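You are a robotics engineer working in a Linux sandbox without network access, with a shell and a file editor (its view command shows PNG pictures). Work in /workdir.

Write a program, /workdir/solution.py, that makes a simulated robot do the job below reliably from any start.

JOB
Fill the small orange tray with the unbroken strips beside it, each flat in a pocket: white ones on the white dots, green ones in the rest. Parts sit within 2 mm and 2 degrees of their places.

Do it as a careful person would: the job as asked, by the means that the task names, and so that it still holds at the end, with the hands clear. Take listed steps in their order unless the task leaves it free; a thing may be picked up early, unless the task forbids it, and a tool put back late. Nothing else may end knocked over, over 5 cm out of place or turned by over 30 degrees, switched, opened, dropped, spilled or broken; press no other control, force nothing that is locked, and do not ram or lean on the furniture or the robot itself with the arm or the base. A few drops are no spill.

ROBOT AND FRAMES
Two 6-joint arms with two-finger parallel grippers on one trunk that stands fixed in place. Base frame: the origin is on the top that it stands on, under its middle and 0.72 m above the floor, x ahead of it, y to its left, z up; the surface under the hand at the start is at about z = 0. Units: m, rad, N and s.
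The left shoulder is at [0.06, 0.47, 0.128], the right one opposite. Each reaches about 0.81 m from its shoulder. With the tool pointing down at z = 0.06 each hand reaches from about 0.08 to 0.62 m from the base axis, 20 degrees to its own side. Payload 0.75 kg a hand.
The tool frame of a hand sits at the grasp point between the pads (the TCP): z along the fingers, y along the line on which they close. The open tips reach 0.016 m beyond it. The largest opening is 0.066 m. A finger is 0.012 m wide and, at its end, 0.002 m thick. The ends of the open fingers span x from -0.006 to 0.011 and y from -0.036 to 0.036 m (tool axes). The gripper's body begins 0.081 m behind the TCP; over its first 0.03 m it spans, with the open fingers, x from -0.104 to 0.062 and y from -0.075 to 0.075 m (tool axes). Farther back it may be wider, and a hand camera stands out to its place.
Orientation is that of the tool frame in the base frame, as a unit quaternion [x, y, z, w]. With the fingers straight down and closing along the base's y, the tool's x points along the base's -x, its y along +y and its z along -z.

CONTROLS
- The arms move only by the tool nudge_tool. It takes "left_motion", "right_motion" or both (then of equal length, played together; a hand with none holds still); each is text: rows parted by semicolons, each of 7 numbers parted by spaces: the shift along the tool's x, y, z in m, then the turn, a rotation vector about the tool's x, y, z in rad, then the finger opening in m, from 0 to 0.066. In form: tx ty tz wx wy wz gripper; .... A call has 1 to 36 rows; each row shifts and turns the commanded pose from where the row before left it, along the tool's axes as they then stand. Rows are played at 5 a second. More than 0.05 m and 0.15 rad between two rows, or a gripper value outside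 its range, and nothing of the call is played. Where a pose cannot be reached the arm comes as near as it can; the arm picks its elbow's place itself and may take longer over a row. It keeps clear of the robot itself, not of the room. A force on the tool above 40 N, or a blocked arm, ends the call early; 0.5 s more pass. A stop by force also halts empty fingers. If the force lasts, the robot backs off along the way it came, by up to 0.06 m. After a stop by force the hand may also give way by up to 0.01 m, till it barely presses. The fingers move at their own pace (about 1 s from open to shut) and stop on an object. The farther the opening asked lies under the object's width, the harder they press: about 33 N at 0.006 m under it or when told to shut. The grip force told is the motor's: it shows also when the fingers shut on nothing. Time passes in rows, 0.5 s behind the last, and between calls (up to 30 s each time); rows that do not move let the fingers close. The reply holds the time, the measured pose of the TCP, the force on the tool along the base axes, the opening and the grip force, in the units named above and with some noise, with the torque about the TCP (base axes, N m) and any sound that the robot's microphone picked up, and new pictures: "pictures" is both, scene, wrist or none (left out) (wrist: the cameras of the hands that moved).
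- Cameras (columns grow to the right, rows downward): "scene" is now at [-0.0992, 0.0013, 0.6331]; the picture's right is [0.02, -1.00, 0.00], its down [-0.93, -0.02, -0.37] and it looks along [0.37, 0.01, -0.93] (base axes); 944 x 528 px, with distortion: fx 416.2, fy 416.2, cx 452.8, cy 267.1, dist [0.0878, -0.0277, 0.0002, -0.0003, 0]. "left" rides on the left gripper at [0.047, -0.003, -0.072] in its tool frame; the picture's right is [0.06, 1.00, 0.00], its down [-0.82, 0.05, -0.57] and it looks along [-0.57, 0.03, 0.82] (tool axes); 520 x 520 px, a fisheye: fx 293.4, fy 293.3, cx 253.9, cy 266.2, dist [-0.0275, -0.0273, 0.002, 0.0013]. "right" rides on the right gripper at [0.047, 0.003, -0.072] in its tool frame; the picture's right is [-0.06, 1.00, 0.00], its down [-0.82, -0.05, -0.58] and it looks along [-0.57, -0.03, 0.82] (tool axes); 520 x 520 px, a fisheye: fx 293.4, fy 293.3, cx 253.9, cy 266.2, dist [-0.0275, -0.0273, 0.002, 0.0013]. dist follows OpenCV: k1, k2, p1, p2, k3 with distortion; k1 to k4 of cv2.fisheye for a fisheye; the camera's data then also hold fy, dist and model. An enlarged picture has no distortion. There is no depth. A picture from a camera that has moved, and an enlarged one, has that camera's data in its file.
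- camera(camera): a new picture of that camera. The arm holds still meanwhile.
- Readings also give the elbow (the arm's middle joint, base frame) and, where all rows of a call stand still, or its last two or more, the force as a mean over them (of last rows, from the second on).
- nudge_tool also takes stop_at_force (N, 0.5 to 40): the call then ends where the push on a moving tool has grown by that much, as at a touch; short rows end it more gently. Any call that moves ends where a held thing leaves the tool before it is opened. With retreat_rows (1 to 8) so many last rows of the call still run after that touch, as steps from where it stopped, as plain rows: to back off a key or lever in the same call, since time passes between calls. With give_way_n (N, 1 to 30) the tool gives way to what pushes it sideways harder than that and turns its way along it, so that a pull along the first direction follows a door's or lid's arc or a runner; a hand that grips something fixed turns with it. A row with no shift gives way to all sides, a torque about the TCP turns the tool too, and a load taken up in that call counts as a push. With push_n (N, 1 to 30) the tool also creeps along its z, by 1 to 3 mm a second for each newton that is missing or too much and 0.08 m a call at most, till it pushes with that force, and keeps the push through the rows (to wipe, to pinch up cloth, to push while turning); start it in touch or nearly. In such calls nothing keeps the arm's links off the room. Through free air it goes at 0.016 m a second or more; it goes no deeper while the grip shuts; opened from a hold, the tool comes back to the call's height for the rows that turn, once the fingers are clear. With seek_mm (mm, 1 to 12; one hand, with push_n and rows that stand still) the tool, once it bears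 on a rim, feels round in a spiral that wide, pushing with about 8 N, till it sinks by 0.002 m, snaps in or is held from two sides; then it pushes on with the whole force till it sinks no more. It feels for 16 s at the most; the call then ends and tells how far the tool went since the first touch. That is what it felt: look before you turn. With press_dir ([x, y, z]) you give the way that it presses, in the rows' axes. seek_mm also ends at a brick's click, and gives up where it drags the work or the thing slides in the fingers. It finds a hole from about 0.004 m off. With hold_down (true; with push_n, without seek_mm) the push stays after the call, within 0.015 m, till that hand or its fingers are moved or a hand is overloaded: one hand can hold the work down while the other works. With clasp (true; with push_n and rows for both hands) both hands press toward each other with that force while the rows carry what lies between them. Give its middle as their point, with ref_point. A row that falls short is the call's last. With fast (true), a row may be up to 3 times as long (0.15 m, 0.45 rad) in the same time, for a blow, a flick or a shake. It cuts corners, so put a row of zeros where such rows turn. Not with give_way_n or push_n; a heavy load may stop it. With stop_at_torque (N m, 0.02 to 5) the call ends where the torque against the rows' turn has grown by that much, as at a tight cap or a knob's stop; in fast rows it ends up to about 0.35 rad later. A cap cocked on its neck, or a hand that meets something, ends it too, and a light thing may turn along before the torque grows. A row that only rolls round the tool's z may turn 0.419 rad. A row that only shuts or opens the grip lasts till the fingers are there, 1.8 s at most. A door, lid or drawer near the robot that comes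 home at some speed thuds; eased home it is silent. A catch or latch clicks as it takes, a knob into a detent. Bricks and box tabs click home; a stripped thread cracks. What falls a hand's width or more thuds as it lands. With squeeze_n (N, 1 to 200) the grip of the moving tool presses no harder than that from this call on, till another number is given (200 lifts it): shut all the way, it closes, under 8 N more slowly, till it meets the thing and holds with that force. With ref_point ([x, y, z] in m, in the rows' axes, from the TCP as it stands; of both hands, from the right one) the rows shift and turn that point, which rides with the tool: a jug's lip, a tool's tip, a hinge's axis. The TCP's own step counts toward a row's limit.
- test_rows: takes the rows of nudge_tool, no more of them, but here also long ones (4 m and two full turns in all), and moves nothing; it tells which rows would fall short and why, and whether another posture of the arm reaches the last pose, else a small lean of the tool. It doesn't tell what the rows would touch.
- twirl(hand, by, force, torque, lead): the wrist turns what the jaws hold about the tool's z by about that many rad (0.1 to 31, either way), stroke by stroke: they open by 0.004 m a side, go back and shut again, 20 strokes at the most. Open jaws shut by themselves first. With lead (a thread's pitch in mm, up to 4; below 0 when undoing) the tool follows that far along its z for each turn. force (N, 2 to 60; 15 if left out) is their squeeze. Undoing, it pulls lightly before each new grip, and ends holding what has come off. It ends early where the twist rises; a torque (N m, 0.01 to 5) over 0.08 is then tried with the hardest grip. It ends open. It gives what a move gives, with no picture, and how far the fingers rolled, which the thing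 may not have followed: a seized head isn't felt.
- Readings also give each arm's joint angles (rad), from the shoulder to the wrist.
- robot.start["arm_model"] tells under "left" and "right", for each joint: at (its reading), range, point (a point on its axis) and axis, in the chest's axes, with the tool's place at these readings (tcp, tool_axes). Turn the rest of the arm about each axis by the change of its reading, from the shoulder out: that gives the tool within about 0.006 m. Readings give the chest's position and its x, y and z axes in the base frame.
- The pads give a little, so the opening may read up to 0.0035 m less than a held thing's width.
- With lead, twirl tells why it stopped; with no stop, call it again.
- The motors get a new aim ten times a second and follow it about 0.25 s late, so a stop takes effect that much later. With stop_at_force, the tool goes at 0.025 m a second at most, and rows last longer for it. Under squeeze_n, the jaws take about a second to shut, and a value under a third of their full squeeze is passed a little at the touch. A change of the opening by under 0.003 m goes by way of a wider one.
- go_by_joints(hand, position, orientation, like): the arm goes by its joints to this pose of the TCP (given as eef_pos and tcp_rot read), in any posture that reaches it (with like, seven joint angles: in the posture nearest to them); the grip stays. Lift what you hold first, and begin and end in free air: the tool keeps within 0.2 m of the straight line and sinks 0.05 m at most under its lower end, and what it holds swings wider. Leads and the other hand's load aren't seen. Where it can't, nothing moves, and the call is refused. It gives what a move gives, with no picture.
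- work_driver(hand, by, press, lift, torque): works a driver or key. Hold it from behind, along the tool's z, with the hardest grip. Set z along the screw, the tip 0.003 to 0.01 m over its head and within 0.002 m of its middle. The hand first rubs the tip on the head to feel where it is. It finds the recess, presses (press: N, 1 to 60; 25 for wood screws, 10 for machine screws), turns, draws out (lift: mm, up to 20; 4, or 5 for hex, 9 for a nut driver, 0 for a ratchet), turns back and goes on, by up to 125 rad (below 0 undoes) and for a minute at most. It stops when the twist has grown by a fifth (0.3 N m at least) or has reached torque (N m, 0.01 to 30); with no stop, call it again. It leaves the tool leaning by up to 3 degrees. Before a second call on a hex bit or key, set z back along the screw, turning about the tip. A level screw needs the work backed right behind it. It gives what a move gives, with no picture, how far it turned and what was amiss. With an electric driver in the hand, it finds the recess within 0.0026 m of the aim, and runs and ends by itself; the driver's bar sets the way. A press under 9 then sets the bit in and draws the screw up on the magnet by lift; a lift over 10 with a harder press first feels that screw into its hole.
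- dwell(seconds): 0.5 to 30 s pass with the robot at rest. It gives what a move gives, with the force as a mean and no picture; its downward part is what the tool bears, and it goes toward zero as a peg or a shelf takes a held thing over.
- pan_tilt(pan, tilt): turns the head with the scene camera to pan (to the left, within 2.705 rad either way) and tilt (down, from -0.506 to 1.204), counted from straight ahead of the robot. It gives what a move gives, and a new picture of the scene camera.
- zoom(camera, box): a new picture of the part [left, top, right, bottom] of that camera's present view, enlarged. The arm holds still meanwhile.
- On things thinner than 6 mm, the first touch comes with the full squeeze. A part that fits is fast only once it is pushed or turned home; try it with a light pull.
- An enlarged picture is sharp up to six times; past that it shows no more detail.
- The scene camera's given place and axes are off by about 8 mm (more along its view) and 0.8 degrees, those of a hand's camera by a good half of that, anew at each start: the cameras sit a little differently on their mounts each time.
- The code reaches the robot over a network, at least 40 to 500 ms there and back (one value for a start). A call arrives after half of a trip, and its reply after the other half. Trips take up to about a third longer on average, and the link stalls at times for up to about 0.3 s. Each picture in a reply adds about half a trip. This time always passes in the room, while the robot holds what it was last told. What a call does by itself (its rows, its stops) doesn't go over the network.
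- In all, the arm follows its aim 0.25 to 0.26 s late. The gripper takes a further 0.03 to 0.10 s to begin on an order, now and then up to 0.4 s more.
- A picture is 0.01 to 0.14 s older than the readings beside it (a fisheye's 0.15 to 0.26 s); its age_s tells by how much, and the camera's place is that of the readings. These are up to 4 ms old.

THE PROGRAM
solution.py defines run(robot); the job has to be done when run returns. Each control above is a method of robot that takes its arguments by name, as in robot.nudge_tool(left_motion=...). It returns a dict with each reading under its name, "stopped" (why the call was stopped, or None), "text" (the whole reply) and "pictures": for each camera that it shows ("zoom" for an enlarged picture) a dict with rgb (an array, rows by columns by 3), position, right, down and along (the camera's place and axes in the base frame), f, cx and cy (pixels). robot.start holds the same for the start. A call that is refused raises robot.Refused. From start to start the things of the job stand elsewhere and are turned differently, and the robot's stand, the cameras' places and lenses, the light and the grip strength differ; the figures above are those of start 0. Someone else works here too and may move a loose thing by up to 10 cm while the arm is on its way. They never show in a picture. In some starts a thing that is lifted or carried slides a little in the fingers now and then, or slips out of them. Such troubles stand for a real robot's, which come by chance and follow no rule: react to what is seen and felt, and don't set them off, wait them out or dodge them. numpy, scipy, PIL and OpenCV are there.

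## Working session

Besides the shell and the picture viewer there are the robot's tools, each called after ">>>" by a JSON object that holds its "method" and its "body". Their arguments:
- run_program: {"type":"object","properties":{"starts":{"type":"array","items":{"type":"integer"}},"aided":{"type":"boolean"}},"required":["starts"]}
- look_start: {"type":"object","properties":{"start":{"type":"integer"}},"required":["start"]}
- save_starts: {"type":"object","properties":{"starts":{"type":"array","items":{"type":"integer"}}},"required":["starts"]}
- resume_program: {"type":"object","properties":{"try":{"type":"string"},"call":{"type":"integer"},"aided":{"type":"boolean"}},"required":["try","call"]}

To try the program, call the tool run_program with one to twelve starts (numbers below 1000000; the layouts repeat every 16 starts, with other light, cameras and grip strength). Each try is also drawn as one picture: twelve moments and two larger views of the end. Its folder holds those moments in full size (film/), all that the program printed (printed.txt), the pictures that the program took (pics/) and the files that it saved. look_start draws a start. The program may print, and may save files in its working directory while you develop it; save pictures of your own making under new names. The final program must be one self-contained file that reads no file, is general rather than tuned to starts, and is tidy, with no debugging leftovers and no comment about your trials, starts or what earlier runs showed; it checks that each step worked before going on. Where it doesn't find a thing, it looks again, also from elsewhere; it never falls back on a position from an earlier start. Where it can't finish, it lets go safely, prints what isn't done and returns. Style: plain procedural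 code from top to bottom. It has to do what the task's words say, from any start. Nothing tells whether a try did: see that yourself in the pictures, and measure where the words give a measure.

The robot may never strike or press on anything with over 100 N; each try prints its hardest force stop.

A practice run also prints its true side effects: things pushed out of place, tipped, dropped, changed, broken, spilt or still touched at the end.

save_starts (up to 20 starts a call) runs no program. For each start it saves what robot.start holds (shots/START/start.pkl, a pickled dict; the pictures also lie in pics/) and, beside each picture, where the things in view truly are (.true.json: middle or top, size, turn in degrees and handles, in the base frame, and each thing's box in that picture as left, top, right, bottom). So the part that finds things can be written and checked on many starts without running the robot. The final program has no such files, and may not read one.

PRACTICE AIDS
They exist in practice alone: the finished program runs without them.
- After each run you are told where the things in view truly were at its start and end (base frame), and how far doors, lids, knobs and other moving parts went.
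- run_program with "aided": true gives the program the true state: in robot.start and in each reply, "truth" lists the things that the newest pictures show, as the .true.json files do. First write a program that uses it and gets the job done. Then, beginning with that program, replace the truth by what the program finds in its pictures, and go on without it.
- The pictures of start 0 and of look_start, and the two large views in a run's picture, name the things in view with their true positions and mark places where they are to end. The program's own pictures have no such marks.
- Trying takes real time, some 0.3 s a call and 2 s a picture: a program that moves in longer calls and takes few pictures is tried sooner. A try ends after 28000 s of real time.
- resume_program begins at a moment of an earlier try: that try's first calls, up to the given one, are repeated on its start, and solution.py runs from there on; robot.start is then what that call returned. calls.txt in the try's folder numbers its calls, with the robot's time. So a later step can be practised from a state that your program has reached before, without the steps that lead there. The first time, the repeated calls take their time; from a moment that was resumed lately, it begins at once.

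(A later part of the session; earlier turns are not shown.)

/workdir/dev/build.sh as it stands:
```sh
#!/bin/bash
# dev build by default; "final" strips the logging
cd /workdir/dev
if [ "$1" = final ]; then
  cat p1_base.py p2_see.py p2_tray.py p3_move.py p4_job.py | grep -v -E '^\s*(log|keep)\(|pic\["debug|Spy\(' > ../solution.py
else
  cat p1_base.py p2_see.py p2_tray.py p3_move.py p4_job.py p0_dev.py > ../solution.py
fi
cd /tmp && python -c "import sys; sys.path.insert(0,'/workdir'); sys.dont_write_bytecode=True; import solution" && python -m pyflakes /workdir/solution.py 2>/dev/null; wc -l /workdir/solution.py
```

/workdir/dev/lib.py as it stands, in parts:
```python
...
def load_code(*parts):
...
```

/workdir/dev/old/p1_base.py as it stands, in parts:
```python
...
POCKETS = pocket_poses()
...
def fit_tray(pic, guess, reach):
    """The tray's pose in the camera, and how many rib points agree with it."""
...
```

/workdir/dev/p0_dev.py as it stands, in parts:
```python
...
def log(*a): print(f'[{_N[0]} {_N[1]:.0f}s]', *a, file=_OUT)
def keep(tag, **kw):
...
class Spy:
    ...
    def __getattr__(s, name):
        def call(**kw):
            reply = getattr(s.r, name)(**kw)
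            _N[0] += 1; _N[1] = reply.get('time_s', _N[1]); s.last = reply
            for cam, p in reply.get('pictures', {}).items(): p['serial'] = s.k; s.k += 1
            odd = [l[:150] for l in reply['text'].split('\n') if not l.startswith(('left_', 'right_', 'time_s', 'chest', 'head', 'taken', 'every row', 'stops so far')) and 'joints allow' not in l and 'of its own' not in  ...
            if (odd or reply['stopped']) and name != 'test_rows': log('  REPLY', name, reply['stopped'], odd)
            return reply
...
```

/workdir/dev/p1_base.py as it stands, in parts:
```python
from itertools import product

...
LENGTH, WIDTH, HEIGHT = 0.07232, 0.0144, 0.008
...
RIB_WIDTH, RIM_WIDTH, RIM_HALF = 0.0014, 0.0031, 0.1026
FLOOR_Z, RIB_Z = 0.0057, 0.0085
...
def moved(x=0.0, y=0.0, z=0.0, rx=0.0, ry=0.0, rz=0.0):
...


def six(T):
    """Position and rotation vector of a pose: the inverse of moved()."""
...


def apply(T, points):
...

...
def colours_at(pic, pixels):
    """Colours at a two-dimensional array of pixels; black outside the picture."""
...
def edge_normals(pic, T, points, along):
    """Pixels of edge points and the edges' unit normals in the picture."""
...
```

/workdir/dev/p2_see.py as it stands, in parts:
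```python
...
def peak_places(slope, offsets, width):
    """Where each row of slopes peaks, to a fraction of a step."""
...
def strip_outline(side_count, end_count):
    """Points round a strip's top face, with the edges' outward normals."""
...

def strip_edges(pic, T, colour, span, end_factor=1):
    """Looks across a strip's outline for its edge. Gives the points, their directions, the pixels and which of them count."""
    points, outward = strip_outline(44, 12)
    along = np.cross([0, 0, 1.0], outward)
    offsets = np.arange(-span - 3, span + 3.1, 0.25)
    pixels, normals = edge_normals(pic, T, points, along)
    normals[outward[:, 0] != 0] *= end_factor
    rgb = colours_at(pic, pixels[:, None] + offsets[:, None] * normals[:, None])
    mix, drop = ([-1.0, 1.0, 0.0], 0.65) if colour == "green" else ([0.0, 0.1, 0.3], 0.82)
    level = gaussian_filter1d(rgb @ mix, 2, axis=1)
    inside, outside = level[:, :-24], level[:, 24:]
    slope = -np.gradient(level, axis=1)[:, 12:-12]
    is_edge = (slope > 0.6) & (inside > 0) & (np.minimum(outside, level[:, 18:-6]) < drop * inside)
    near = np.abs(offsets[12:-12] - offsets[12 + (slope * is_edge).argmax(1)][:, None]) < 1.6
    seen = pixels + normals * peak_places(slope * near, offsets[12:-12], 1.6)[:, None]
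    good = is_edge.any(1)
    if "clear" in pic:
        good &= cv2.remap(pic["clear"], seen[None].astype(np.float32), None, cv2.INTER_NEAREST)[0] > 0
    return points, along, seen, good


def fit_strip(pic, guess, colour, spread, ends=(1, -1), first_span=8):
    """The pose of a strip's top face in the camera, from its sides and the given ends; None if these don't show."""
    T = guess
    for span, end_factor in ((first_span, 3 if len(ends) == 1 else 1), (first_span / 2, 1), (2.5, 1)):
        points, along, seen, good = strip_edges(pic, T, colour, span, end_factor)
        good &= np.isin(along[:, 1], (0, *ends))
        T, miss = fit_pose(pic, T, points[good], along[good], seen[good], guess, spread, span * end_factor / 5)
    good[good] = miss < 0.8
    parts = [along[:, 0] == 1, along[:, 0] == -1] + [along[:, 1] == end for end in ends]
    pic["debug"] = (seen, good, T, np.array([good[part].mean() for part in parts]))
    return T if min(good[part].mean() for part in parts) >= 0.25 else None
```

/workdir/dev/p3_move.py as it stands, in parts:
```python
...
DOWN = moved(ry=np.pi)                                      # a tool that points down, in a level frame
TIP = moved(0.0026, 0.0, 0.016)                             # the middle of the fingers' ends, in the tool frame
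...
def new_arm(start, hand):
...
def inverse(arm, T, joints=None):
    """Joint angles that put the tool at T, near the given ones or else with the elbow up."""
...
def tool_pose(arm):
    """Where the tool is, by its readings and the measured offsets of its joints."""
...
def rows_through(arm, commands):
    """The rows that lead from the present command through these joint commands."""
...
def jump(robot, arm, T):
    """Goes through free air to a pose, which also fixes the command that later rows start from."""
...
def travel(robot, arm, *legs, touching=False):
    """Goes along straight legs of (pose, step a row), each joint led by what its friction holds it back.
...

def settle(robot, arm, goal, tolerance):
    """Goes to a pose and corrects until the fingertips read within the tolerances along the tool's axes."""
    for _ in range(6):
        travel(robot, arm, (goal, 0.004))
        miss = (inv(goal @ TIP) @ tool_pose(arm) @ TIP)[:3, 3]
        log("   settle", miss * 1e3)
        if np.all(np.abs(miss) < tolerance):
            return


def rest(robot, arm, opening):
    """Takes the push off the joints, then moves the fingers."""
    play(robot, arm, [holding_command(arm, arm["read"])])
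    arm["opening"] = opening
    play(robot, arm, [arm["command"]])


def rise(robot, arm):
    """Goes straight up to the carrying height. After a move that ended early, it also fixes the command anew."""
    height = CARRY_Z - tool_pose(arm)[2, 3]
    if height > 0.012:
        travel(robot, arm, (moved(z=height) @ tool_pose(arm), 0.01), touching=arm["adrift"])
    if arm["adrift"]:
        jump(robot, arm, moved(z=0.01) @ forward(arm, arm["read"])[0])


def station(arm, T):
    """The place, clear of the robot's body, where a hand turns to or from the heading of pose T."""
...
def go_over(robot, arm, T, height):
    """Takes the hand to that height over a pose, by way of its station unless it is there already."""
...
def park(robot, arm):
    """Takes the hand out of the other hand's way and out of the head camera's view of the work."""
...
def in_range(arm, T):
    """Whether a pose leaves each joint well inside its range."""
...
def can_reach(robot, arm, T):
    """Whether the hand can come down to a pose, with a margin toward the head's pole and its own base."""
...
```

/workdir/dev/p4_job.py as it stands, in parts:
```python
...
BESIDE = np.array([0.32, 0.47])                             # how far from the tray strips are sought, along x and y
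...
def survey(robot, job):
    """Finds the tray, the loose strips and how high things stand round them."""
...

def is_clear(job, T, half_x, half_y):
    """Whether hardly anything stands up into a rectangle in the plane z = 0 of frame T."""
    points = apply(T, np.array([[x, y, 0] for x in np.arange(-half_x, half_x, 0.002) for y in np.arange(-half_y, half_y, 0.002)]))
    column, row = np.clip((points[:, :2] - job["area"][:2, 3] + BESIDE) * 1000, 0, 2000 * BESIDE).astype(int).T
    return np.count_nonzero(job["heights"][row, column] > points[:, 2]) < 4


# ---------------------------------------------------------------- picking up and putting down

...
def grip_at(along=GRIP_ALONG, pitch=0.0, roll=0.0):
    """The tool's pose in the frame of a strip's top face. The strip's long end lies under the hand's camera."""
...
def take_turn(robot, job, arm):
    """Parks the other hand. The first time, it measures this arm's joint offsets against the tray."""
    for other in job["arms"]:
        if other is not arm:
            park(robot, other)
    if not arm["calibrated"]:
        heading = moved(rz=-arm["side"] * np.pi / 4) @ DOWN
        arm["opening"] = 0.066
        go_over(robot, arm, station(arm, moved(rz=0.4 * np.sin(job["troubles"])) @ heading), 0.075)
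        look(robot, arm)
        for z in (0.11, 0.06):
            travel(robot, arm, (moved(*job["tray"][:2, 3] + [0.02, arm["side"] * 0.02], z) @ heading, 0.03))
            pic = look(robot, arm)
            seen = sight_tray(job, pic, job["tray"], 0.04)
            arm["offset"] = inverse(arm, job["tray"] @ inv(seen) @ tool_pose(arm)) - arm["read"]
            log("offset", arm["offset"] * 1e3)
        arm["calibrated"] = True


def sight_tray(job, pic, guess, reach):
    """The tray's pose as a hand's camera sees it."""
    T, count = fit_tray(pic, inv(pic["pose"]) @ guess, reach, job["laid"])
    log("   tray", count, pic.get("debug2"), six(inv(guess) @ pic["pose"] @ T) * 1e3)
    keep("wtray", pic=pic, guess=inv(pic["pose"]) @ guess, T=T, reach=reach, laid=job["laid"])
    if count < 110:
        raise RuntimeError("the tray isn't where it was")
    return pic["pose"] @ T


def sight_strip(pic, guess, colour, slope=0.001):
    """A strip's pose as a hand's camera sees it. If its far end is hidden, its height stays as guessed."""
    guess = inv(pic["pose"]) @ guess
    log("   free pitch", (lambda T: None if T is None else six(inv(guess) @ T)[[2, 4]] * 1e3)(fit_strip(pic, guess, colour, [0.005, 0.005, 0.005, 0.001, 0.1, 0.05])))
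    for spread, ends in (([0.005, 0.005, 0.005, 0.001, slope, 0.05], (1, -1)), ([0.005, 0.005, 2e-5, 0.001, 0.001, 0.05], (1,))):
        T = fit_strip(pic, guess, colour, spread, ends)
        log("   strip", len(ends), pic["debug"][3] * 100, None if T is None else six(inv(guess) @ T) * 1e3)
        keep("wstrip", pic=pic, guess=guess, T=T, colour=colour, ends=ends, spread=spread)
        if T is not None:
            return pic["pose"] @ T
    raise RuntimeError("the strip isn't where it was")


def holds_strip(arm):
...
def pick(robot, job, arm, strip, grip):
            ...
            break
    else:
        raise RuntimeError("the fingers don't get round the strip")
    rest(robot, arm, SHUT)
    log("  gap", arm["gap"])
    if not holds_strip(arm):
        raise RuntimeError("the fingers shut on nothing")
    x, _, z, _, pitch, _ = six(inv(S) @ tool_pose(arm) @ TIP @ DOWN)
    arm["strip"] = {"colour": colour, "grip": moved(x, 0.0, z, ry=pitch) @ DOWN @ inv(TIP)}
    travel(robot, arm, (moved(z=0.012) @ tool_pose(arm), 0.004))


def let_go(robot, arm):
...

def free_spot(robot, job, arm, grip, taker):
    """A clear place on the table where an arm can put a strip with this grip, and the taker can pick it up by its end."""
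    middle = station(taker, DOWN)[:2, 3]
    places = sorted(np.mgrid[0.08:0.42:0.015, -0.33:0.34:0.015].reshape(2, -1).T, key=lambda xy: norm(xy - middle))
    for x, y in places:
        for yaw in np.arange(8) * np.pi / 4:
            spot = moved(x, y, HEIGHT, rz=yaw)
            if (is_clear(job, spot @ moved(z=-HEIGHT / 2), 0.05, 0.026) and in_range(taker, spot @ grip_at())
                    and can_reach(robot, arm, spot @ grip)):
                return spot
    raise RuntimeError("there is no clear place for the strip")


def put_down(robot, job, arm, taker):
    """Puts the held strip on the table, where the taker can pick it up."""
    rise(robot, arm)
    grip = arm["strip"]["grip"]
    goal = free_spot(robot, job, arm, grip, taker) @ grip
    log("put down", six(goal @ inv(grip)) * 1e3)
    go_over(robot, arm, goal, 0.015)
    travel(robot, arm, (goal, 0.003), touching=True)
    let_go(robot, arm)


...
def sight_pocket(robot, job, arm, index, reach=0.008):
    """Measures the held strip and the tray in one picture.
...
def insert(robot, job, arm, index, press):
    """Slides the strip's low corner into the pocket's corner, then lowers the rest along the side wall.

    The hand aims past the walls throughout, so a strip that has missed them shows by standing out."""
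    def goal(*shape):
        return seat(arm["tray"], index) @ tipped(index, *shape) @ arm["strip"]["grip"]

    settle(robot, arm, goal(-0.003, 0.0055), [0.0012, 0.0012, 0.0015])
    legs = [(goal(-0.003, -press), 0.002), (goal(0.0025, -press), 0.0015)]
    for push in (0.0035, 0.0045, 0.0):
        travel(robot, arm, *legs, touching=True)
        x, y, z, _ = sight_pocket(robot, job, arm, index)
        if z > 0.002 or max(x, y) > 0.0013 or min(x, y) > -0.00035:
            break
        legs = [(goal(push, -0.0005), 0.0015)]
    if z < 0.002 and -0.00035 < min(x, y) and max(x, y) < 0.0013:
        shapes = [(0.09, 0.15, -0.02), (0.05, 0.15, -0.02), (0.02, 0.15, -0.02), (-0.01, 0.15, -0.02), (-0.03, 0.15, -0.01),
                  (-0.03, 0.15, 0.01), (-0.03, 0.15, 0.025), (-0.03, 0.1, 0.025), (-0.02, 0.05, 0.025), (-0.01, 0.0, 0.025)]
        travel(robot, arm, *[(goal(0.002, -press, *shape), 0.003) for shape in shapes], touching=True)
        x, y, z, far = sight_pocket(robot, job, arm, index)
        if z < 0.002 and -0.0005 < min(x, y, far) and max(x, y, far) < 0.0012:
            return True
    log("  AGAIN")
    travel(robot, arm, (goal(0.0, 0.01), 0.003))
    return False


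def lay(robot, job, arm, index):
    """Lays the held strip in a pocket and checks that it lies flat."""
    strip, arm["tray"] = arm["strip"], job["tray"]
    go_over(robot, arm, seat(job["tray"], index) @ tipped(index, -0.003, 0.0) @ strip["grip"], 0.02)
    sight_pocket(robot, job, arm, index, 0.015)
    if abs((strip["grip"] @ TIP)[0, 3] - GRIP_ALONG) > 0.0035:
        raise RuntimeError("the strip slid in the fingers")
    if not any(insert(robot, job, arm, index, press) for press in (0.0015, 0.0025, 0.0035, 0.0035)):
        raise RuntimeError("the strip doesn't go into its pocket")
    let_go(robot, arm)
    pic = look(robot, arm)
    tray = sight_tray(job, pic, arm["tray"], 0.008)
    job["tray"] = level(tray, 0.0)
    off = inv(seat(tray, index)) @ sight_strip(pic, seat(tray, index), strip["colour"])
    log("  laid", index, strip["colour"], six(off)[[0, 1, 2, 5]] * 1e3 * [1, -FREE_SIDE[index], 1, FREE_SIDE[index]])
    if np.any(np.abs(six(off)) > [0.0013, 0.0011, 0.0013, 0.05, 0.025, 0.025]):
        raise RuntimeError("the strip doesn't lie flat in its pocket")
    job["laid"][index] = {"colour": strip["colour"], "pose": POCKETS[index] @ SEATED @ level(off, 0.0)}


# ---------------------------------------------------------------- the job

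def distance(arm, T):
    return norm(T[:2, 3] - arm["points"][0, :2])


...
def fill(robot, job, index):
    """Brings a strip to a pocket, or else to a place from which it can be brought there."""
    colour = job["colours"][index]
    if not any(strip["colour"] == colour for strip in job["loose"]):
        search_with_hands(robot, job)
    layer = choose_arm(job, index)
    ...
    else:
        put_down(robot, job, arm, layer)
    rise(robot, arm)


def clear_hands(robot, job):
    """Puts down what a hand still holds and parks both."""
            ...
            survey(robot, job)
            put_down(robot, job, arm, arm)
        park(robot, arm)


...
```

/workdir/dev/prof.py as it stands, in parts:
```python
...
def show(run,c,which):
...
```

```bash
cd /workdir/dev && cat > ed.py <<'E'
def sub(path, old, new):
    s=open(path).read()
    assert s.count(old)==1, (path, s.count(old), old[:60])
    open(path,'w').write(s.replace(old,new))
def func(path, name, new):
    import re
    s=open(path).read()
    m=re.search(r'^def %s\(.*?(?=\n\n\n|\n?\Z)'%name, s, re.S|re.M)
    assert m, name
    open(path,'w').write(s[:m.start()]+new.strip('\n')+s[m.end():])
E
python - <<'E'
from ed import *
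func('p2_see.py','strip_edges','''
def strip_edges(pic, T, colour, span, stretch=1):
    """Looks across a strip's outline for where its hue or its brightness ends, at the strip's ends over a stretched span.

    Gives the outline's points, their directions, the pixels found and which of them count."""
    points, outward = strip_outline(44, 12)
    along = np.cross([0, 0, 1.0], outward)
    offsets = np.arange(-span - 3, span + 3.1, 0.25)
    pixels, normals = edge_normals(pic, T, points, along)
    normals[outward[:, 0] != 0] *= stretch
    rgb = gaussian_filter1d(colours_at(pic, pixels[:, None] + offsets[:, None] * normals[:, None]), 2, axis=1)
    if colour == "green":
        hue, drops = rgb @ [-1.0, 1.0, 0.0], (0.65, 0.45)
    else:
        hue, drops = rgb @ [-1.0, 1.1 * np.median(rgb[:, 0, 0] / (rgb[:, 0, 1] + 1)), 0.0], (0.0, 0.82)
    offsets, place = offsets[12:-12], np.full(len(points), np.inf)
    for level, drop, least_slope in zip((hue, rgb @ [0.0, 0.25, 0.75]), drops, (0.5, 2.0)):
        slope = -np.gradient(level, axis=1)[:, 12:-12]
        is_edge = (slope > least_slope) & (hue[:, :-24] > 0) & (np.minimum(level[:, 24:], level[:, 18:-6]) < drop * level[:, :-24])
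        near = np.abs(offsets - offsets[(slope * is_edge).argmax(1)][:, None]) < 1.6
        place = np.minimum(place, np.where(is_edge.any(1), peak_places(slope * near, offsets, 1.6), np.inf))
    good = np.isfinite(place)
    seen = pixels + normals * np.where(good, place, 0)[:, None]
    if "clear" in pic:
        good &= cv2.remap(pic["clear"], seen[None].astype(np.float32), None, cv2.INTER_NEAREST)[0] > 0
    return points, along, seen, good
''')
sub('p2_see.py','ends=(1, -1), first_span=8):','ends=(1, -1), first_span=8, first_stretch=1):')
sub('p2_see.py','for span, end_factor in ((first_span, 3 if len(ends) == 1 else 1),','for span, stretch in ((first_span, first_stretch),')
sub('p2_see.py','colour, span, end_factor)','colour, span, stretch)')
sub('p2_see.py','span * end_factor / 5','span * stretch / 5')
func('p3_move.py','settle','''
def settle(robot, arm, goal, tolerance):
    """Goes to a pose and corrects until the fingertips read within the tolerances along the tool's axes."""
    learnt = {"bias": arm["bias"], "friction": arm["friction"]}
    for count in range(7):
        travel(robot, arm, (goal, 0.004))
        miss = (inv(goal @ TIP) @ tool_pose(arm) @ TIP)[:3, 3]
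        log("   settle", miss * 1e3)
        if np.all(np.abs(miss) < np.multiply(tolerance, max(1, count / 4))):
            return
        if count * norm(miss) > 0.01:
            break
    arm.update(learnt)
    raise RuntimeError("something holds the hand back")
''')
func('p4_job.py','is_clear','''
def is_clear(job, T, half_x, half_y):
    """Whether hardly anything stands up into a rectangle in the plane z = 0 of frame T."""
    points = apply(T, np.array([[x, y, 0] for x in np.arange(-half_x, half_x, 0.002) for y in np.arange(-half_y, half_y, 0.002)]))
    column, row = np.clip((points[:, :2] - job["area"][:2, 3] + BESIDE) * 1000, 0, 2000 * BESIDE).astype(int).T
    on_tray = np.abs(apply(inv(job["tray"]), points)[:, :2]).max(1) < RIM_HALF + 0.005
    return np.count_nonzero(np.maximum(job["heights"][row, column], RIB_Z * on_tray) > points[:, 2]) < 4
''')
func('p4_job.py','sight_tray','''
def sight_tray(job, pic, guess, reach):
    """The tray's pose as a hand's camera sees it. The farther it is sought, the more of it has to show."""
    T, count = fit_tray(pic, inv(pic["pose"]) @ guess, reach, job["laid"])
    log("   tray", count, pic.get("debug2"), six(inv(guess) @ pic["pose"] @ T) * 1e3)
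    keep("wtray", pic=pic, guess=inv(pic["pose"]) @ guess, T=T, reach=reach, laid=job["laid"])
    if count < (50 if reach < 0.01 else 100):
        raise RuntimeError("the tray isn't where it was")
    return pic["pose"] @ T
''')
sub('p4_job.py','''    for spread, ends in (([0.005, 0.005, 0.005, 0.001, slope, 0.05], (1, -1)), ([0.005, 0.005, 2e-5, 0.001, 0.001, 0.05], (1,))):
        T = fit_strip(pic, guess, colour, spread, ends)
''','''    free, same_height = [0.005, 0.005, 0.005, 0.001, slope, 0.05], [0.005, 0.005, 2e-5, 0.001, 0.001, 0.05]
    for spread, ends, stretch in ((free, (1, -1), 1), (same_height, (1,), 1), (same_height, (1,), 3)):
        T = fit_strip(pic, guess, colour, spread, ends, first_stretch=stretch)
''')
sub('p4_job.py','''        shapes = [(0.09, 0.15, -0.02), (0.05, 0.15, -0.02), (0.02, 0.15, -0.02), (-0.01, 0.15, -0.02), (-0.03, 0.15, -0.01),
                  (-0.03, 0.15, 0.01), (-0.03, 0.15, 0.025), (-0.03, 0.1, 0.025), (-0.02, 0.05, 0.025), (-0.01, 0.0, 0.025)]
        travel(robot, arm, *[(goal(0.002, -press, *shape), 0.003) for shape in shapes], touching=True)
        x, y, z, far = sight_pocket(robot, job, arm, index)
        if z < 0.002 and -0.0005 < min(x, y, far) and max(x, y, far) < 0.0012:
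''','''        shapes = [(0.09, 0.15, -0.02), (0.05, 0.15, -0.02), (0.02, 0.15, -0.02), (-0.01, 0.15, -0.02), (-0.03, 0.15, -0.01),
                  (-0.03, 0.15, 0.0), (-0.03, 0.15, 0.012), (-0.03, 0.1, 0.008), (-0.02, 0.05, 0.005), (-0.01, 0.0, 0.005)]
        travel(robot, arm, *[(goal(0.0015, -press, *shape), 0.003) for shape in shapes], touching=True)
        x, y, z, far = sight_pocket(robot, job, arm, index)
        if z < 0.002 and 0.3 * z - 0.0009 < min(x, y, far) and max(x, y, far) < 0.0012:
''')
sub('p4_job.py','''    sight_pocket(robot, job, arm, index, 0.015)
''','''    if norm(sight_pocket(robot, job, arm, index, 0.11)[:2]) > 0.02:
        raise RuntimeError("the tray has moved")
''')
sub('p4_job.py','''    arm["strip"] = {"colour": colour, "grip"''','''    arm["strip"] = {"colour": colour, "source": S, "grip"''')
func('p4_job.py','put_down','''
def put_down(robot, arm, spot):
    """Puts the held strip down in a place."""
    goal = spot @ arm["strip"]["grip"]
    log("put down", six(spot) * 1e3)
    go_over(robot, arm, goal, 0.015)
    travel(robot, arm, (goal, 0.003), touching=True)
    let_go(robot, arm)
''')
sub('p4_job.py','''def free_spot(robot, job, arm, grip, taker):
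    """A clear place on the table where an arm can put a strip with this grip, and the taker can pick it up by its end."""''','''def free_spot(robot, job, arm, taker):
    """A clear place on the table where an arm can put its strip, and the taker can pick it up by its end."""''')
sub('p4_job.py','can_reach(robot, arm, spot @ grip)):','can_reach(robot, arm, spot @ arm["strip"]["grip"])):')
sub('p4_job.py','''        put_down(robot, job, arm, layer)
''','''        rise(robot, arm)
        put_down(robot, arm, free_spot(robot, job, arm, layer))
''')
sub('p4_job.py','put_down(robot, job, arm, arm)','put_down(robot, arm, free_spot(robot, job, arm, arm))')
func('p4_job.py','run','''
def give_up(robot, job):
    """Puts back what a hand still holds and takes both hands away, as far as they will go."""
    for arm in job["arms"]:
        with suppress(RuntimeError, robot.Refused):
            if holds_strip(arm):
                put_down(robot, arm, arm["strip"]["source"])
        with suppress(RuntimeError, robot.Refused):
            park(robot, arm)


def run(robot):
    robot = Spy(robot)
    job = {"arms": [new_arm(robot.start, hand) for hand in ("left", "right")], "laid": {}, "tried": [], "troubles": 0}
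    attempts = [0] * len(POCKETS)
    up_to_date = False
    while job["troubles"] < MOST_TROUBLES:
        try:
            if not up_to_date:
                clear_hands(robot, job)
                survey(robot, job)
            waiting = [i for i, count in enumerate(attempts) if i not in job["laid"] and count < MOST_ATTEMPTS]
            if not waiting:
                break
            index = waiting[0]
            attempts[index] += 1
            log("=== pocket", index, attempts[index])
            fill(robot, job, index)
            up_to_date = index in job["laid"] and len(waiting) > 1
        except (RuntimeError, robot.Refused) as trouble:
            log("TROUBLE", trouble)
            print("Looking again:", trouble)
            job["troubles"] += 1
            up_to_date = False
    else:
        give_up(robot, job)
    empty = len(POCKETS) - len(job["laid"])
    print(f"Not done: {empty} pockets are still empty." if empty else "All pockets are filled.")
''')
sub('p4_job.py','''# ---------------------------------------------------------------- the job
''','''# ---------------------------------------------------------------- the job

MOST_ATTEMPTS, MOST_TROUBLES = 8, 25                        # for one pocket, and in all

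''')
sub('p1_base.py','from itertools import product','from contextlib import suppress\nfrom itertools import product')
sub('p0_dev.py',"'stops so far')) and","'stops so far', 'stops so')) and")
E
./build.sh
```

```text
1043 /workdir/solution.py
```

>>> {"method": "run_program", "body": {"starts": [0,1,5,8,10,12,14,3], "aided": true}}

```text
start 0: the program ran to its end; ended at 977 s after 470 calls; force stops 0; side effects: none; picture: runs/016_start0/film.png
truly, at the start (base frame, m): marble strip middle [0.242, 0.216, 0.004], turned -101.0 degrees; marble strip middle [0.172, 0.204, 0.004], turned -95.0 degrees; marble strip middle [0.254, -0.153, 0.004], turned -19.0 degrees; marble strip middle [0.372, -0.123, 0.004], turned 28.0 degrees; marble strip middle [0.136, -0.276, 0.004], turned 37.0 degrees; marble strip middle [0.242, -0.273, 0.004], turned 25.0 degrees; marble strip middle [0.038, -0.145, 0.004], turned 5.0 degrees; marble strip middle [0.016, 0.099, 0.004], turned -94.0 degrees; marble strip middle [0.058, 0.271, 0.004], turned -90.0 degrees; marble strip middle [0.127, 0.183, 0.004], turned -103.0 degrees; marble strip middle [0.231, 0.317, 0.004], turned -68.0 degrees; marble strip middle [0.159, -0.207, 0.004], turned 16.0 degrees; marble strip middle [0.034, -0.274, 0.004], turned -34.0 degrees; marble strip middle [0.038, -0.203, 0.004], turned -11.0 degrees; marble strip middle [0.296, 0.182, 0.004], turned -77.0 degrees; laid stone strip middle [0.435, 0.232, 0.008], turned 48.0 degrees
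truly, at the end (base frame, m): marble strip middle [0.131, 0.022, 0.01], turned 47.0 degrees; marble strip middle [0.202, 0.024, 0.01], turned 46.0 degrees; marble strip middle [0.178, 0.024, 0.01], turned 47.0 degrees; marble strip middle [0.144, -0.03, 0.01], turned -43.0 degrees; marble strip middle [0.168, -0.03, 0.01], turned -43.0 degrees; marble strip middle [0.12, -0.031, 0.01], turned -43.0 degrees; marble strip middle [0.141, 0.075, 0.01], turned 137.0 degrees; marble strip middle [0.117, 0.074, 0.01], turned 137.0 degrees; marble strip middle [0.188, 0.077, 0.01], turned 137.0 degrees; marble strip middle [0.212, 0.077, 0.01], turned 136.0 degrees; marble strip middle [0.164, 0.076, 0.01], turned 136.0 degrees; marble strip middle [0.154, 0.023, 0.01], turned 47.0 degrees; marble strip middle [0.215, -0.028, 0.01], turned 137.0 degrees; marble strip middle [0.191, -0.029, 0.01], turned 137.0 degrees; marble strip middle [0.225, 0.025, 0.01], turned 47.0 degrees; laid stone strip middle [0.424, 0.442, 0.008], turned 48.0 degrees
All pockets are filled.

start 1: the program ran to its end; ended at 1084 s after 485 calls; force stops 0; side effects: none; picture: runs/016_start1/film.png
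truly, at the start (base frame, m): marble strip middle [0.134, 0.182, 0.004], turned -92.0 degrees; marble strip middle [0.222, 0.185, 0.004], turned -75.0 degrees; marble strip middle [0.352, -0.02, 0.004], turned 25.0 degrees; marble strip middle [0.229, -0.145, 0.004], turned -18.0 degrees; marble strip middle [0.155, -0.29, 0.004], turned 0.0 degrees; marble strip middle [0.245, -0.202, 0.004], turned 5.0 degrees; marble strip middle [0.019, -0.132, 0.004], turned 2.0 degrees; marble strip middle [-0.036, 0.142, 0.004], turned -92.0 degrees; marble strip middle [0.066, 0.24, 0.004], turned -82.0 degrees; marble strip middle [0.017, 0.231, 0.004], turned -76.0 degrees; marble strip middle [0.105, 0.341, 0.004], turned -101.0 degrees; marble strip middle [0.112, -0.239, 0.004], turned -11.0 degrees; marble strip middle [0.039, -0.297, 0.004], turned 11.0 degrees; marble strip middle [-0.001, -0.217, 0.004], turned -2.0 degrees; marble strip middle [0.262, 0.27, 0.004], turned -89.0 degrees; small pattern tray middle [0.165, 0.005, 0.004], turned -89.0 degrees
truly, at the end (base frame, m): marble strip middle [0.127, 0.019, 0.01], turned 48.0 degrees; marble strip middle [0.184, 0.076, 0.01], turned 138.0 degrees; marble strip middle [0.166, -0.031, 0.01], turned -42.0 degrees; marble strip middle [0.151, 0.022, 0.01], turned 48.0 degrees; marble strip middle [0.118, -0.033, 0.01], turned -42.0 degrees; marble strip middle [0.175, 0.023, 0.01], turned 48.0 degrees; marble strip middle [0.142, -0.033, 0.01], turned 138.0 degrees; marble strip middle [0.16, 0.075, 0.01], turned -42.0 degrees; marble strip middle [0.136, 0.073, 0.01], turned 138.0 degrees; marble strip middle [0.208, 0.077, 0.01], turned 138.0 degrees; marble strip middle [0.105, 0.341, 0.004], turned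 -101.0 degrees; marble strip middle [0.198, 0.024, 0.01], turned 48.0 degrees; marble strip middle [0.213, -0.028, 0.01], turned -42.0 degrees; marble strip middle [0.189, -0.03, 0.01], turned -42.0 degrees; marble strip middle [0.222, 0.026, 0.01], turned 48.0 degrees; laid stone strip middle [0.424, 0.442, 0.008], turned 48.0 degrees
Looking again: the strip isn't where it was
Looking again: no green strip is within reach
Looking again: no green strip is within reach
Looking again: no green strip is within reach
Looking again: no green strip is within reach
Looking again: no green strip is within reach
Looking again: no green strip is within reach
Not done: 1 pockets are still empty.

start 5: the program ran to its end; ended at 917 s after 484 calls; force stops 0; side effects: none; picture: runs/016_start5/film.png
truly, at the start (base frame, m): marble strip middle [0.138, 0.184, 0.004], turned -108.0 degrees; marble strip middle [0.301, 0.178, 0.004], turned -70.0 degrees; marble strip middle [0.334, -0.077, 0.004], turned -18.0 degrees; marble strip middle [0.243, -0.173, 0.004], turned 7.0 degrees; marble strip middle [0.219, -0.296, 0.004], turned -13.0 degrees; marble strip middle [0.235, -0.222, 0.004], turned 2.0 degrees; marble strip middle [0.031, -0.141, 0.004], turned 14.0 degrees; marble strip middle [0.077, 0.17, 0.004], turned -91.0 degrees; marble strip middle [0.193, 0.206, 0.004], turned -115.0 degrees; marble strip middle [0.013, 0.116, 0.004], turned -83.0 degrees; marble strip middle [0.124, 0.304, 0.004], turned -73.0 degrees; marble strip middle [0.128, -0.25, 0.004], turned 4.0 degrees; marble strip middle [0.093, -0.304, 0.004], turned -27.0 degrees; marble strip middle [0.006, -0.187, 0.004], turned -2.0 degrees; marble strip middle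 [0.308, 0.29, 0.004], turned -86.0 degrees; small pattern tray middle [0.165, 0.005, 0.004], turned -89.0 degrees
truly, at the end (base frame, m): marble strip middle [0.128, 0.021, 0.01], turned 47.0 degrees; marble strip middle [0.186, 0.076, 0.01], turned 136.0 degrees; marble strip middle [0.165, -0.03, 0.01], turned -43.0 degrees; marble strip middle [0.152, 0.023, 0.01], turned 47.0 degrees; marble strip middle [0.118, -0.032, 0.01], turned -43.0 degrees; marble strip middle [0.176, 0.023, 0.01], turned 47.0 degrees; marble strip middle [0.189, -0.03, 0.01], turned -43.0 degrees; marble strip middle [0.223, 0.024, 0.01], turned 46.0 degrees; marble strip middle [0.199, 0.023, 0.01], turned 46.0 degrees; marble strip middle [0.162, 0.075, 0.01], turned 136.0 degrees; marble strip middle [0.213, -0.029, 0.01], turned 137.0 degrees; marble strip middle [0.142, -0.031, 0.01], turned -43.0 degrees; marble strip middle [0.093, -0.304, 0.004], turned -27.0 degrees; marble strip middle [0.139, 0.074, 0.01], turned -43.0 degrees; marble strip middle [0.21, 0.077, 0.01], turned 136.0 degrees; laid stone strip middle [0.424, 0.442, 0.008], turned 48.0 degrees
Looking again: no green strip is within reach
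Looking again: no green strip is within reach
Looking again: no green strip is within reach
Looking again: no green strip is within reach
Looking again: no green strip is within reach
Looking again: no green strip is within reach
Looking again: no green strip is within reach
Not done: 1 pockets are still empty.

start 8: the program ran to its end; ended at 1012 s after 538 calls; force stops 0; side effects: none; picture: runs/016_start8/film.png
truly, at the start (base frame, m): marble strip middle [0.122, 0.177, 0.004], turned -89.0 degrees; marble strip middle [0.227, 0.166, 0.004], turned -85.0 degrees; marble strip middle [0.263, -0.132, 0.004], turned 14.0 degrees; marble strip middle [0.247, -0.183, 0.004], turned -7.0 degrees; marble strip middle [0.135, -0.294, 0.004], turned -7.0 degrees; marble strip middle [0.238, -0.234, 0.004], turned -4.0 degrees; marble strip middle [0.007, -0.119, 0.004], turned -33.0 degrees; marble strip middle [0.165, 0.198, 0.004], turned -85.0 degrees; marble strip middle [-0.023, 0.3, 0.004], turned -90.0 degrees; marble strip middle [0.086, 0.278, 0.004], turned -80.0 degrees; marble strip middle [0.127, 0.269, 0.004], turned -90.0 degrees; marble strip middle [0.111, -0.194, 0.004], turned 5.0 degrees; marble strip middle [0.093, -0.247, 0.004], turned 10.0 degrees; marble strip middle [0.023, -0.184, 0.004], turned -16.0 degrees; marble strip middle [0.082, 0.188, 0.004], turned -104.0 degrees; laid stone strip middle [0.435, 0.232, 0.008], turned 48.0 degrees
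truly, at the end (base frame, m): marble strip middle [0.222, 0.024, 0.01], turned 48.0 degrees; marble strip middle [0.198, 0.023, 0.01], turned -132.0 degrees; marble strip middle [0.118, -0.035, 0.01], turned -41.0 degrees; marble strip middle [0.15, 0.02, 0.01], turned 49.0 degrees; marble strip middle [0.165, -0.032, 0.01], turned -41.0 degrees; marble strip middle [0.174, 0.022, 0.01], turned 49.0 degrees; marble strip middle [0.136, 0.072, 0.01], turned 138.0 degrees; marble strip middle [0.127, 0.018, 0.01], turned 48.0 degrees; marble strip middle [0.184, 0.075, 0.01], turned 138.0 degrees; marble strip middle [0.112, 0.071, 0.01], turned 139.0 degrees; marble strip middle [0.207, 0.076, 0.01], turned 138.0 degrees; marble strip middle [0.142, -0.034, 0.01], turned -41.0 degrees; marble strip middle [0.213, -0.03, 0.01], turned -42.0 degrees; marble strip middle [0.189, -0.031, 0.01], turned -42.0 degrees; marble strip middle [0.16, 0.073, 0.01], turned 138.0 degrees; laid stone strip middle [0.424, 0.442, 0.008], turned 48.0 degrees
Looking again: the strip isn't where it was
Looking again: the strip isn't where it was
All pockets are filled.

start 10: the program ran to its end; ended at 816 s after 406 calls; force stops 0; side effects: none; picture: runs/016_start10/film.png
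truly, at the start (base frame, m): marble strip middle [0.118, 0.196, 0.004], turned -73.0 degrees; marble strip middle [0.288, 0.185, 0.004], turned -62.0 degrees; marble strip middle [0.361, -0.043, 0.004], turned -6.0 degrees; marble strip middle [0.308, -0.139, 0.004], turned -25.0 degrees; marble strip middle [0.143, -0.28, 0.004], turned 9.0 degrees; marble strip middle [0.203, -0.154, 0.004], turned -24.0 degrees; marble strip middle [0.028, -0.145, 0.004], turned -13.0 degrees; marble strip middle [0.167, 0.165, 0.004], turned -89.0 degrees; marble strip middle [0.054, 0.231, 0.004], turned -90.0 degrees; marble strip middle [0.014, 0.161, 0.004], turned -85.0 degrees; marble strip middle [0.231, 0.324, 0.004], turned -93.0 degrees; marble strip middle [0.17, -0.221, 0.004], turned -14.0 degrees; marble strip middle [0.134, -0.331, 0.004], turned -23.0 degrees; marble strip middle [0.042, -0.239, 0.004], turned 34.0 degrees; marble strip middle [0.201, 0.22, 0.004], turned -88.0 degrees; small pattern tray middle [0.165, 0.005, 0.004], turned -89.0 degrees
truly, at the end (base frame, m): marble strip middle [0.224, 0.02, 0.01], turned 49.0 degrees; marble strip middle [0.185, 0.069, 0.01], turned 138.0 degrees; marble strip middle [0.168, -0.037, 0.01], turned -41.0 degrees; marble strip middle [0.2, 0.019, 0.01], turned -131.0 degrees; marble strip middle [0.121, -0.039, 0.01], turned -41.0 degrees; marble strip middle [0.176, 0.017, 0.01], turned 49.0 degrees; marble strip middle [0.192, -0.036, 0.01], turned 139.0 degrees; marble strip middle [0.215, -0.034, 0.01], turned 139.0 degrees; marble strip middle [0.137, 0.067, 0.01], turned 138.0 degrees; marble strip middle [0.161, 0.069, 0.01], turned 139.0 degrees; marble strip middle [0.209, 0.071, 0.01], turned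 138.0 degrees; marble strip middle [0.153, 0.016, 0.01], turned 49.0 degrees; marble strip middle [0.134, -0.331, 0.004], turned -23.0 degrees; marble strip middle [0.145, -0.038, 0.01], turned -41.0 degrees; marble strip middle [0.129, 0.013, 0.01], turned 49.0 degrees; laid stone strip middle [0.424, 0.442, 0.008], turned 48.0 degrees
Looking again: something holds the hand back
Looking again: no green strip is within reach
Looking again: no green strip is within reach
Looking again: no green strip is within reach
Looking again: no green strip is within reach
Looking again: no green strip is within reach
Looking again: no green strip is within reach
Not done: 1 pockets are still empty.

start 12: the program ran to its end; ended at 655 s after 356 calls; force stops 0; side effects: none; picture: runs/016_start12/film.png
truly, at the start (base frame, m): marble strip middle [0.109, 0.205, 0.004], turned -88.0 degrees; marble strip middle [0.253, 0.189, 0.004], turned -112.0 degrees; marble strip middle [0.353, -0.051, 0.004], turned 6.0 degrees; marble strip middle [0.216, -0.158, 0.004], turned 11.0 degrees; marble strip middle [0.127, -0.253, 0.004], turned 6.0 degrees; marble strip middle [0.213, -0.301, 0.004], turned -6.0 degrees; marble strip middle [0.036, -0.141, 0.004], turned -2.0 degrees; marble strip middle [0.142, 0.173, 0.004], turned -90.0 degrees; marble strip middle [0.092, 0.347, 0.004], turned -84.0 degrees; marble strip middle [0.062, 0.187, 0.004], turned -87.0 degrees; marble strip middle [0.18, 0.184, 0.004], turned -85.0 degrees; marble strip middle [0.193, -0.21, 0.004], turned 0.0 degrees; marble strip middle [0.01, -0.254, 0.004], turned 3.0 degrees; marble strip middle [0.093, -0.184, 0.004], turned -5.0 degrees; marble strip middle [0.199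, 0.274, 0.004], turned -108.0 degrees; laid stone strip middle [0.435, 0.232, 0.008], turned 48.0 degrees
truly, at the end (base frame, m): marble strip middle [0.109, 0.205, 0.004], turned -88.0 degrees; marble strip middle [0.186, 0.062, 0.01], turned 137.0 degrees; marble strip middle [0.165, -0.045, 0.01], turned -43.0 degrees; marble strip middle [0.151, 0.009, 0.01], turned 47.0 degrees; marble strip middle [0.118, -0.046, 0.01], turned -43.0 degrees; marble strip middle [0.175, 0.009, 0.01], turned 47.0 degrees; marble strip middle [0.189, -0.044, 0.01], turned 137.0 degrees; marble strip middle [0.162, 0.061, 0.01], turned 137.0 degrees; marble strip middle [0.092, 0.347, 0.004], turned -84.0 degrees; marble strip middle [0.209, 0.063, 0.01], turned 137.0 degrees; marble strip middle [0.128, 0.007, 0.01], turned 47.0 degrees; marble strip middle [0.199, 0.01, 0.01], turned 47.0 degrees; marble strip middle [0.212, -0.043, 0.01], turned 137.0 degrees; marble strip middle [0.141, -0.045, 0.01], turned -43.0 degrees; marble strip middle [0.222, 0.011, 0.01], turned 47.0 degrees; laid stone strip middle [0.424, 0.442, 0.008], turned 48.0 degrees
Looking again: no white strip is within reach
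Looking again: no white strip is within reach
Looking again: no white strip is within reach
Looking again: no white strip is within reach
Looking again: no white strip is within reach
Looking again: no white strip is within reach
Looking again: no white strip is within reach
Not done: 2 pockets are still empty.

start 14: the program ran to its end; ended at 939 s after 506 calls; force stops 0; side effects: none; picture: runs/016_start14/film.png
truly, at the start (base frame, m): marble strip middle [0.121, 0.182, 0.004], turned -77.0 degrees; marble strip middle [0.277, 0.203, 0.004], turned -101.0 degrees; marble strip middle [0.331, -0.022, 0.004], turned -3.0 degrees; marble strip middle [0.342, -0.127, 0.004], turned -36.0 degrees; marble strip middle [0.219, -0.22, 0.004], turned -3.0 degrees; marble strip middle [0.16, -0.295, 0.004], turned -23.0 degrees; marble strip middle [0.007, -0.139, 0.004], turned -10.0 degrees; marble strip middle [-0.021, 0.123, 0.004], turned -87.0 degrees; marble strip middle [-0.029, 0.277, 0.004], turned -85.0 degrees; marble strip middle [0.008, 0.211, 0.004], turned -91.0 degrees; marble strip middle [0.217, 0.201, 0.004], turned -104.0 degrees; marble strip middle [0.129, -0.238, 0.004], turned 5.0 degrees; marble strip middle [0.059, -0.32, 0.004], turned -1.0 degrees; marble strip middle [0.015, -0.2, 0.004], turned 17.0 degrees; marble strip middle [0.262, 0.329, 0.004], turned -90.0 degrees; small pattern tray middle [0.165, 0.005, 0.004], turned -89.0 degrees
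truly, at the end (base frame, m): marble strip middle [0.222, 0.021, 0.01], turned 47.0 degrees; marble strip middle [0.185, 0.073, 0.01], turned 138.0 degrees; marble strip middle [0.166, -0.034, 0.01], turned -42.0 degrees; marble strip middle [0.198, 0.02, 0.01], turned 48.0 degrees; marble strip middle [0.175, 0.02, 0.01], turned 48.0 degrees; marble strip middle [0.118, -0.036, 0.01], turned -42.0 degrees; marble strip middle [0.189, -0.033, 0.01], turned -42.0 degrees; marble strip middle [0.161, 0.072, 0.01], turned 138.0 degrees; marble strip middle [0.137, 0.07, 0.01], turned 138.0 degrees; marble strip middle [0.208, 0.074, 0.01], turned 138.0 degrees; marble strip middle [0.127, 0.017, 0.01], turned 48.0 degrees; marble strip middle [0.151, 0.019, 0.01], turned 48.0 degrees; marble strip middle [0.059, -0.32, 0.004], turned -1.0 degrees; marble strip middle [0.142, -0.035, 0.01], turned -42.0 degrees; marble strip middle [0.213, -0.032, 0.01], turned -42.0 degrees; laid stone strip middle [0.424, 0.442, 0.008], turned 48.0 degrees
Looking again: something holds the hand back
Looking again: the tray has moved
Looking again: no green strip is within reach
Looking again: no green strip is within reach
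Looking again: no green strip is within reach
Looking again: no green strip is within reach
Looking again: no green strip is within reach
Not done: 1 pockets are still empty.

start 3: the program ran to its end; ended at 671 s after 359 calls; force stops 0; side effects: none; picture: runs/016_start3/film.png
truly, at the start (base frame, m): marble strip middle [0.12, 0.186, 0.004], turned -81.0 degrees; marble strip middle [0.259, 0.177, 0.004], turned -84.0 degrees; marble strip middle [0.266, -0.154, 0.004], turned 21.0 degrees; marble strip middle [0.243, -0.211, 0.004], turned -13.0 degrees; marble strip middle [0.148, -0.267, 0.004], turned 7.0 degrees; marble strip middle [0.365, -0.128, 0.004], turned 28.0 degrees; marble strip middle [0.03, -0.155, 0.004], turned -11.0 degrees; marble strip middle [0.056, 0.189, 0.004], turned -104.0 degrees; marble strip middle [0.069, 0.327, 0.004], turned -102.0 degrees; marble strip middle [0.007, 0.196, 0.004], turned -108.0 degrees; marble strip middle [0.118, 0.325, 0.004], turned -109.0 degrees; marble strip middle [0.116, -0.213, 0.004], turned 6.0 degrees; marble strip middle [0.015, -0.261, 0.004], turned 1.0 degrees; marble strip middle [0.017, -0.22, 0.004], turned 11.0 degrees; marble strip middle [0.191, 0.333, 0.004], turned -77.0 degrees; empty tray middle [0.472, -0.402, 0.003], turned 1.0 degrees
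truly, at the end (base frame, m): marble strip middle [0.128, 0.015, 0.01], turned 49.0 degrees; marble strip middle [0.184, 0.072, 0.01], turned 139.0 degrees; marble strip middle [0.175, 0.019, 0.01], turned 49.0 degrees; marble strip middle [0.152, 0.017, 0.01], turned 49.0 degrees; marble strip middle [0.12, -0.038, 0.01], turned -41.0 degrees; marble strip middle [0.168, -0.035, 0.01], turned -41.0 degrees; marble strip middle [0.144, -0.037, 0.01], turned 139.0 degrees; marble strip middle [0.208, 0.073, 0.01], turned 139.0 degrees; marble strip middle [0.069, 0.327, 0.004], turned -102.0 degrees; marble strip middle [0.16, 0.07, 0.01], turned 139.0 degrees; marble strip middle [0.118, 0.325, 0.004], turned -109.0 degrees; marble strip middle [0.199, 0.021, 0.01], turned 49.0 degrees; marble strip middle [0.215, -0.032, 0.01], turned 139.0 degrees; marble strip middle [0.191, -0.034, 0.01], turned -41.0 degrees; marble strip middle [0.223, 0.022, 0.01], turned 49.0 degrees; laid stone strip middle [0.424, 0.442, 0.008], turned 48.0 degrees
Looking again: no white strip is within reach
Looking again: no white strip is within reach
Looking again: no white strip is within reach
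Looking again: no white strip is within reach
Looking again: no white strip is within reach
Looking again: no white strip is within reach
Looking again: no white strip is within reach
Not done: 2 pockets are still empty.
```

```bash
cd /workdir/dev; tail -12 ../runs/016_start12/calls.txt | cut -c1-200; for s in 1 3 5 10 12 14; do grep -c test_rows ../runs/016_start$s/calls.txt; done | tr '\n' ' '; ls ../shots | tr '\n' ' '; cat > t_reach.py <<'E'
from lib import *
globals().update(load_code('p1_base','p2_see','p2_tray','p3_move','p4_job'))
np.set_printoptions(precision=2)
st=pickle.load(open('/workdir/shots/12/start.pkl','rb'))
arms={h:new_arm(st,h) for h in ('left','right')}
print(arms['left']['range'].T); print(arms['left']['points']); print(arms['left']['axes']); print(arms['left']['at'])
for x,y,a in [(0.105,0.341,-101),(0.093,-0.304,-27),(0.134,-0.331,-23),(0.092,0.347,-84),(0.059,-0.32,-1),(0.069,0.327,-102),(0.118,0.325,-109)]:
    arm=arms['left' if y>0 else 'right']; print(x,y,a,'dist',round(distance(arm,moved(x,y)),3))
    for turn,along in product((0,np.pi),(0.029,-0.024)):
        T=moved(x,y,HEIGHT,rz=np.radians(a)+turn)@grip_at(along)
        print('   ',round(turn),along,inverse(arm,T),in_range(arm,T),round(distance(arm,T),3))
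E
python t_reach.py
```

```text
345 639.0 s pan_tilt
346 639.4 s zoom
347 640.9 s zoom
348 644.1 s pan_tilt
349 644.5 s zoom
350 646.0 s zoom
351 648.8 s pan_tilt
352 649.2 s zoom
353 650.7 s zoom
354 653.5 s pan_tilt
355 653.9 s zoom
356 655.4 s zoom
19 13 28 18 13 32 0 1 10 11 12 13 14 15 16 17 18 19 2 20 21 22 23 24 25 26 27 28 29 3 30 31 32 33 34 35 4 5 6 7 8 9 [[-3.05 -1.82  0.03 -3.05 -1.83 -3.05]
 [ 3.05  1.22  3.11  3.05  2.2   3.05]]
[[0.06 0.47 0.08]
 [0.06 0.47 0.13]
 [0.17 0.32 0.37]
 [0.29 0.16 0.39]
 [0.35 0.08 0.4 ]
 [0.34 0.08 0.3 ]]
[[ 0.    0.   -1.  ]
 [ 0.81  0.59  0.  ]
 [ 0.81  0.59  0.  ]
 [-0.58  0.8  -0.12]
 [ 0.81  0.59 -0.  ]
 [ 0.01 -0.02  1.  ]]
[0.94 0.47 0.98 0.   1.71 0.94]
0.105 0.341 -101 dist 0.136
    0 0.029 [ 1.33 -0.36  2.7  -0.    0.8  -0.43] False 0.164
    0 -0.024 [ 1.14 -0.57  2.84 -0.    0.88 -0.62] False 0.118
    3 0.029 [ 1.09 -0.62  2.86  0.    0.9   2.47] False 0.11
    3 -0.024 [ 1.3  -0.4   2.73  0.    0.81  2.68] False 0.155
0.093 -0.304 -27 dist 0.169
    0 0.029 [ 1.19 -0.37  2.71  0.    0.8   1.66] False 0.164
    0 -0.024 [ 1.49 -0.32  2.67  0.    0.79  1.96] False 0.176
    3 0.029 [ 1.54 -0.3   2.65 -0.    0.79 -1.13] True 0.181
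    3 -0.024 [ 1.25 -0.36  2.7  -0.    0.8  -1.42] False 0.165
0.134 -0.331 -23 dist 0.158
    0 0.029 [ 0.89 -0.37  2.71  0.    0.8   1.29] False 0.163
    0 -0.024 [ 1.22 -0.39  2.73  0.    0.81  1.62] False 0.157
    3 0.029 [ 1.28 -0.39  2.72 -0.    0.81 -1.46] False 0.158
    3 -0.024 [ 0.95 -0.38  2.71 -0.    0.8  -1.79] False 0.161
0.092 0.347 -84 dist 0.127
    0 0.029 [ 1.35 -0.39  2.72 -0.    0.81 -0.12] False 0.158
    0 -0.024 [ 1.29 -0.64  2.87 -0.    0.91 -0.18] False 0.106
    3 0.029 [ 1.27 -0.7   2.9   0.    0.95  2.94] False 0.096
    3 -0.024 [ 1.34 -0.43  2.75  0.    0.82  3.01] False 0.148
0.059 -0.32 -1 dist 0.15
    0 0.029 [ 1.37 -0.41  2.74  0.    0.81  1.39] False 0.153
    0 -0.024 [ 1.72 -0.41  2.74  0.    0.81  1.73] False 0.152
    3 0.029 [ 1.78 -0.4   2.73 -0.    0.81 -1.34] False 0.154
    3 -0.024 [ 1.44 -0.42  2.74 -0.    0.81 -1.69] False 0.151
0.069 0.327 -102 dist 0.143
    0 0.029 [ 1.56 -0.33  2.68 -0.    0.79 -0.22] False 0.174
    0 -0.024 [ 1.46 -0.55  2.83 -0.    0.87 -0.32] False 0.123
    3 0.029 [ 1.43 -0.6   2.85  0.    0.89  2.79] False 0.113
    3 -0.024 [ 1.54 -0.37  2.71  0.    0.8   2.9 ] False 0.164
0.118 0.325 -109 dist 0.156
    0 0.029 [ 1.31 -0.3   2.65 -0.    0.79 -0.6 ] True 0.181
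    0 -0.024 [ 1.09 -0.46  2.78 -0.    0.83 -0.81] False 0.14
    3 0.029 [ 1.03 -0.5   2.8   0.    0.84  2.27] False 0.134
    3 -0.024 [ 1.27 -0.33  2.68  0.    0.79  2.51] False 0.173
```

```bash
cd /workdir/dev; cat > probe.py <<'E'


def run(robot):
    arm = new_arm(robot.start, "left")
    other = new_arm(robot.start, "right")
    park(robot, other); jump(robot, arm, station(arm, DOWN))
    why = {}
    for rel in (0, 45, 90, 135, -90):
        for tilt in (0.0, 0.15, 0.3):
            line = ''
            for r in (0.10, 0.11, 0.12, 0.13, 0.14, 0.15, 0.16, 0.17, 0.18, 0.2):
                b = -1.3
                P = moved(0.06 + r * np.cos(b), 0.47 + r * np.sin(b), 0.005, rz=b)
                T = P @ moved(ry=tilt) @ moved(rz=np.radians(rel)) @ DOWN @ inv(TIP)
                way = [inverse(arm, moved(z=h) @ T) for h in (0.03, 0.0)]
                turn = np.linspace(inverse(arm, station(arm, tool_pose(arm))), inverse(arm, station(arm, T)), 4)
                text = robot.test_rows(**rows_through(arm, [*turn, *way]))["text"]
                ok = "every row is in reach" in text
                line += ' %d:%s%.2f' % (r * 100 + 0.5, '+' if ok else '-', way[1][2])
                if not ok: why[rel, tilt] = text
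            print(rel, tilt, line)
    for k in list(why)[::4]: print(k, why[k][:500])
E
cat p1_base.py p2_see.py p2_tray.py p3_move.py p0_dev.py probe.py > ../solution.py
```

```text
(no output)
```

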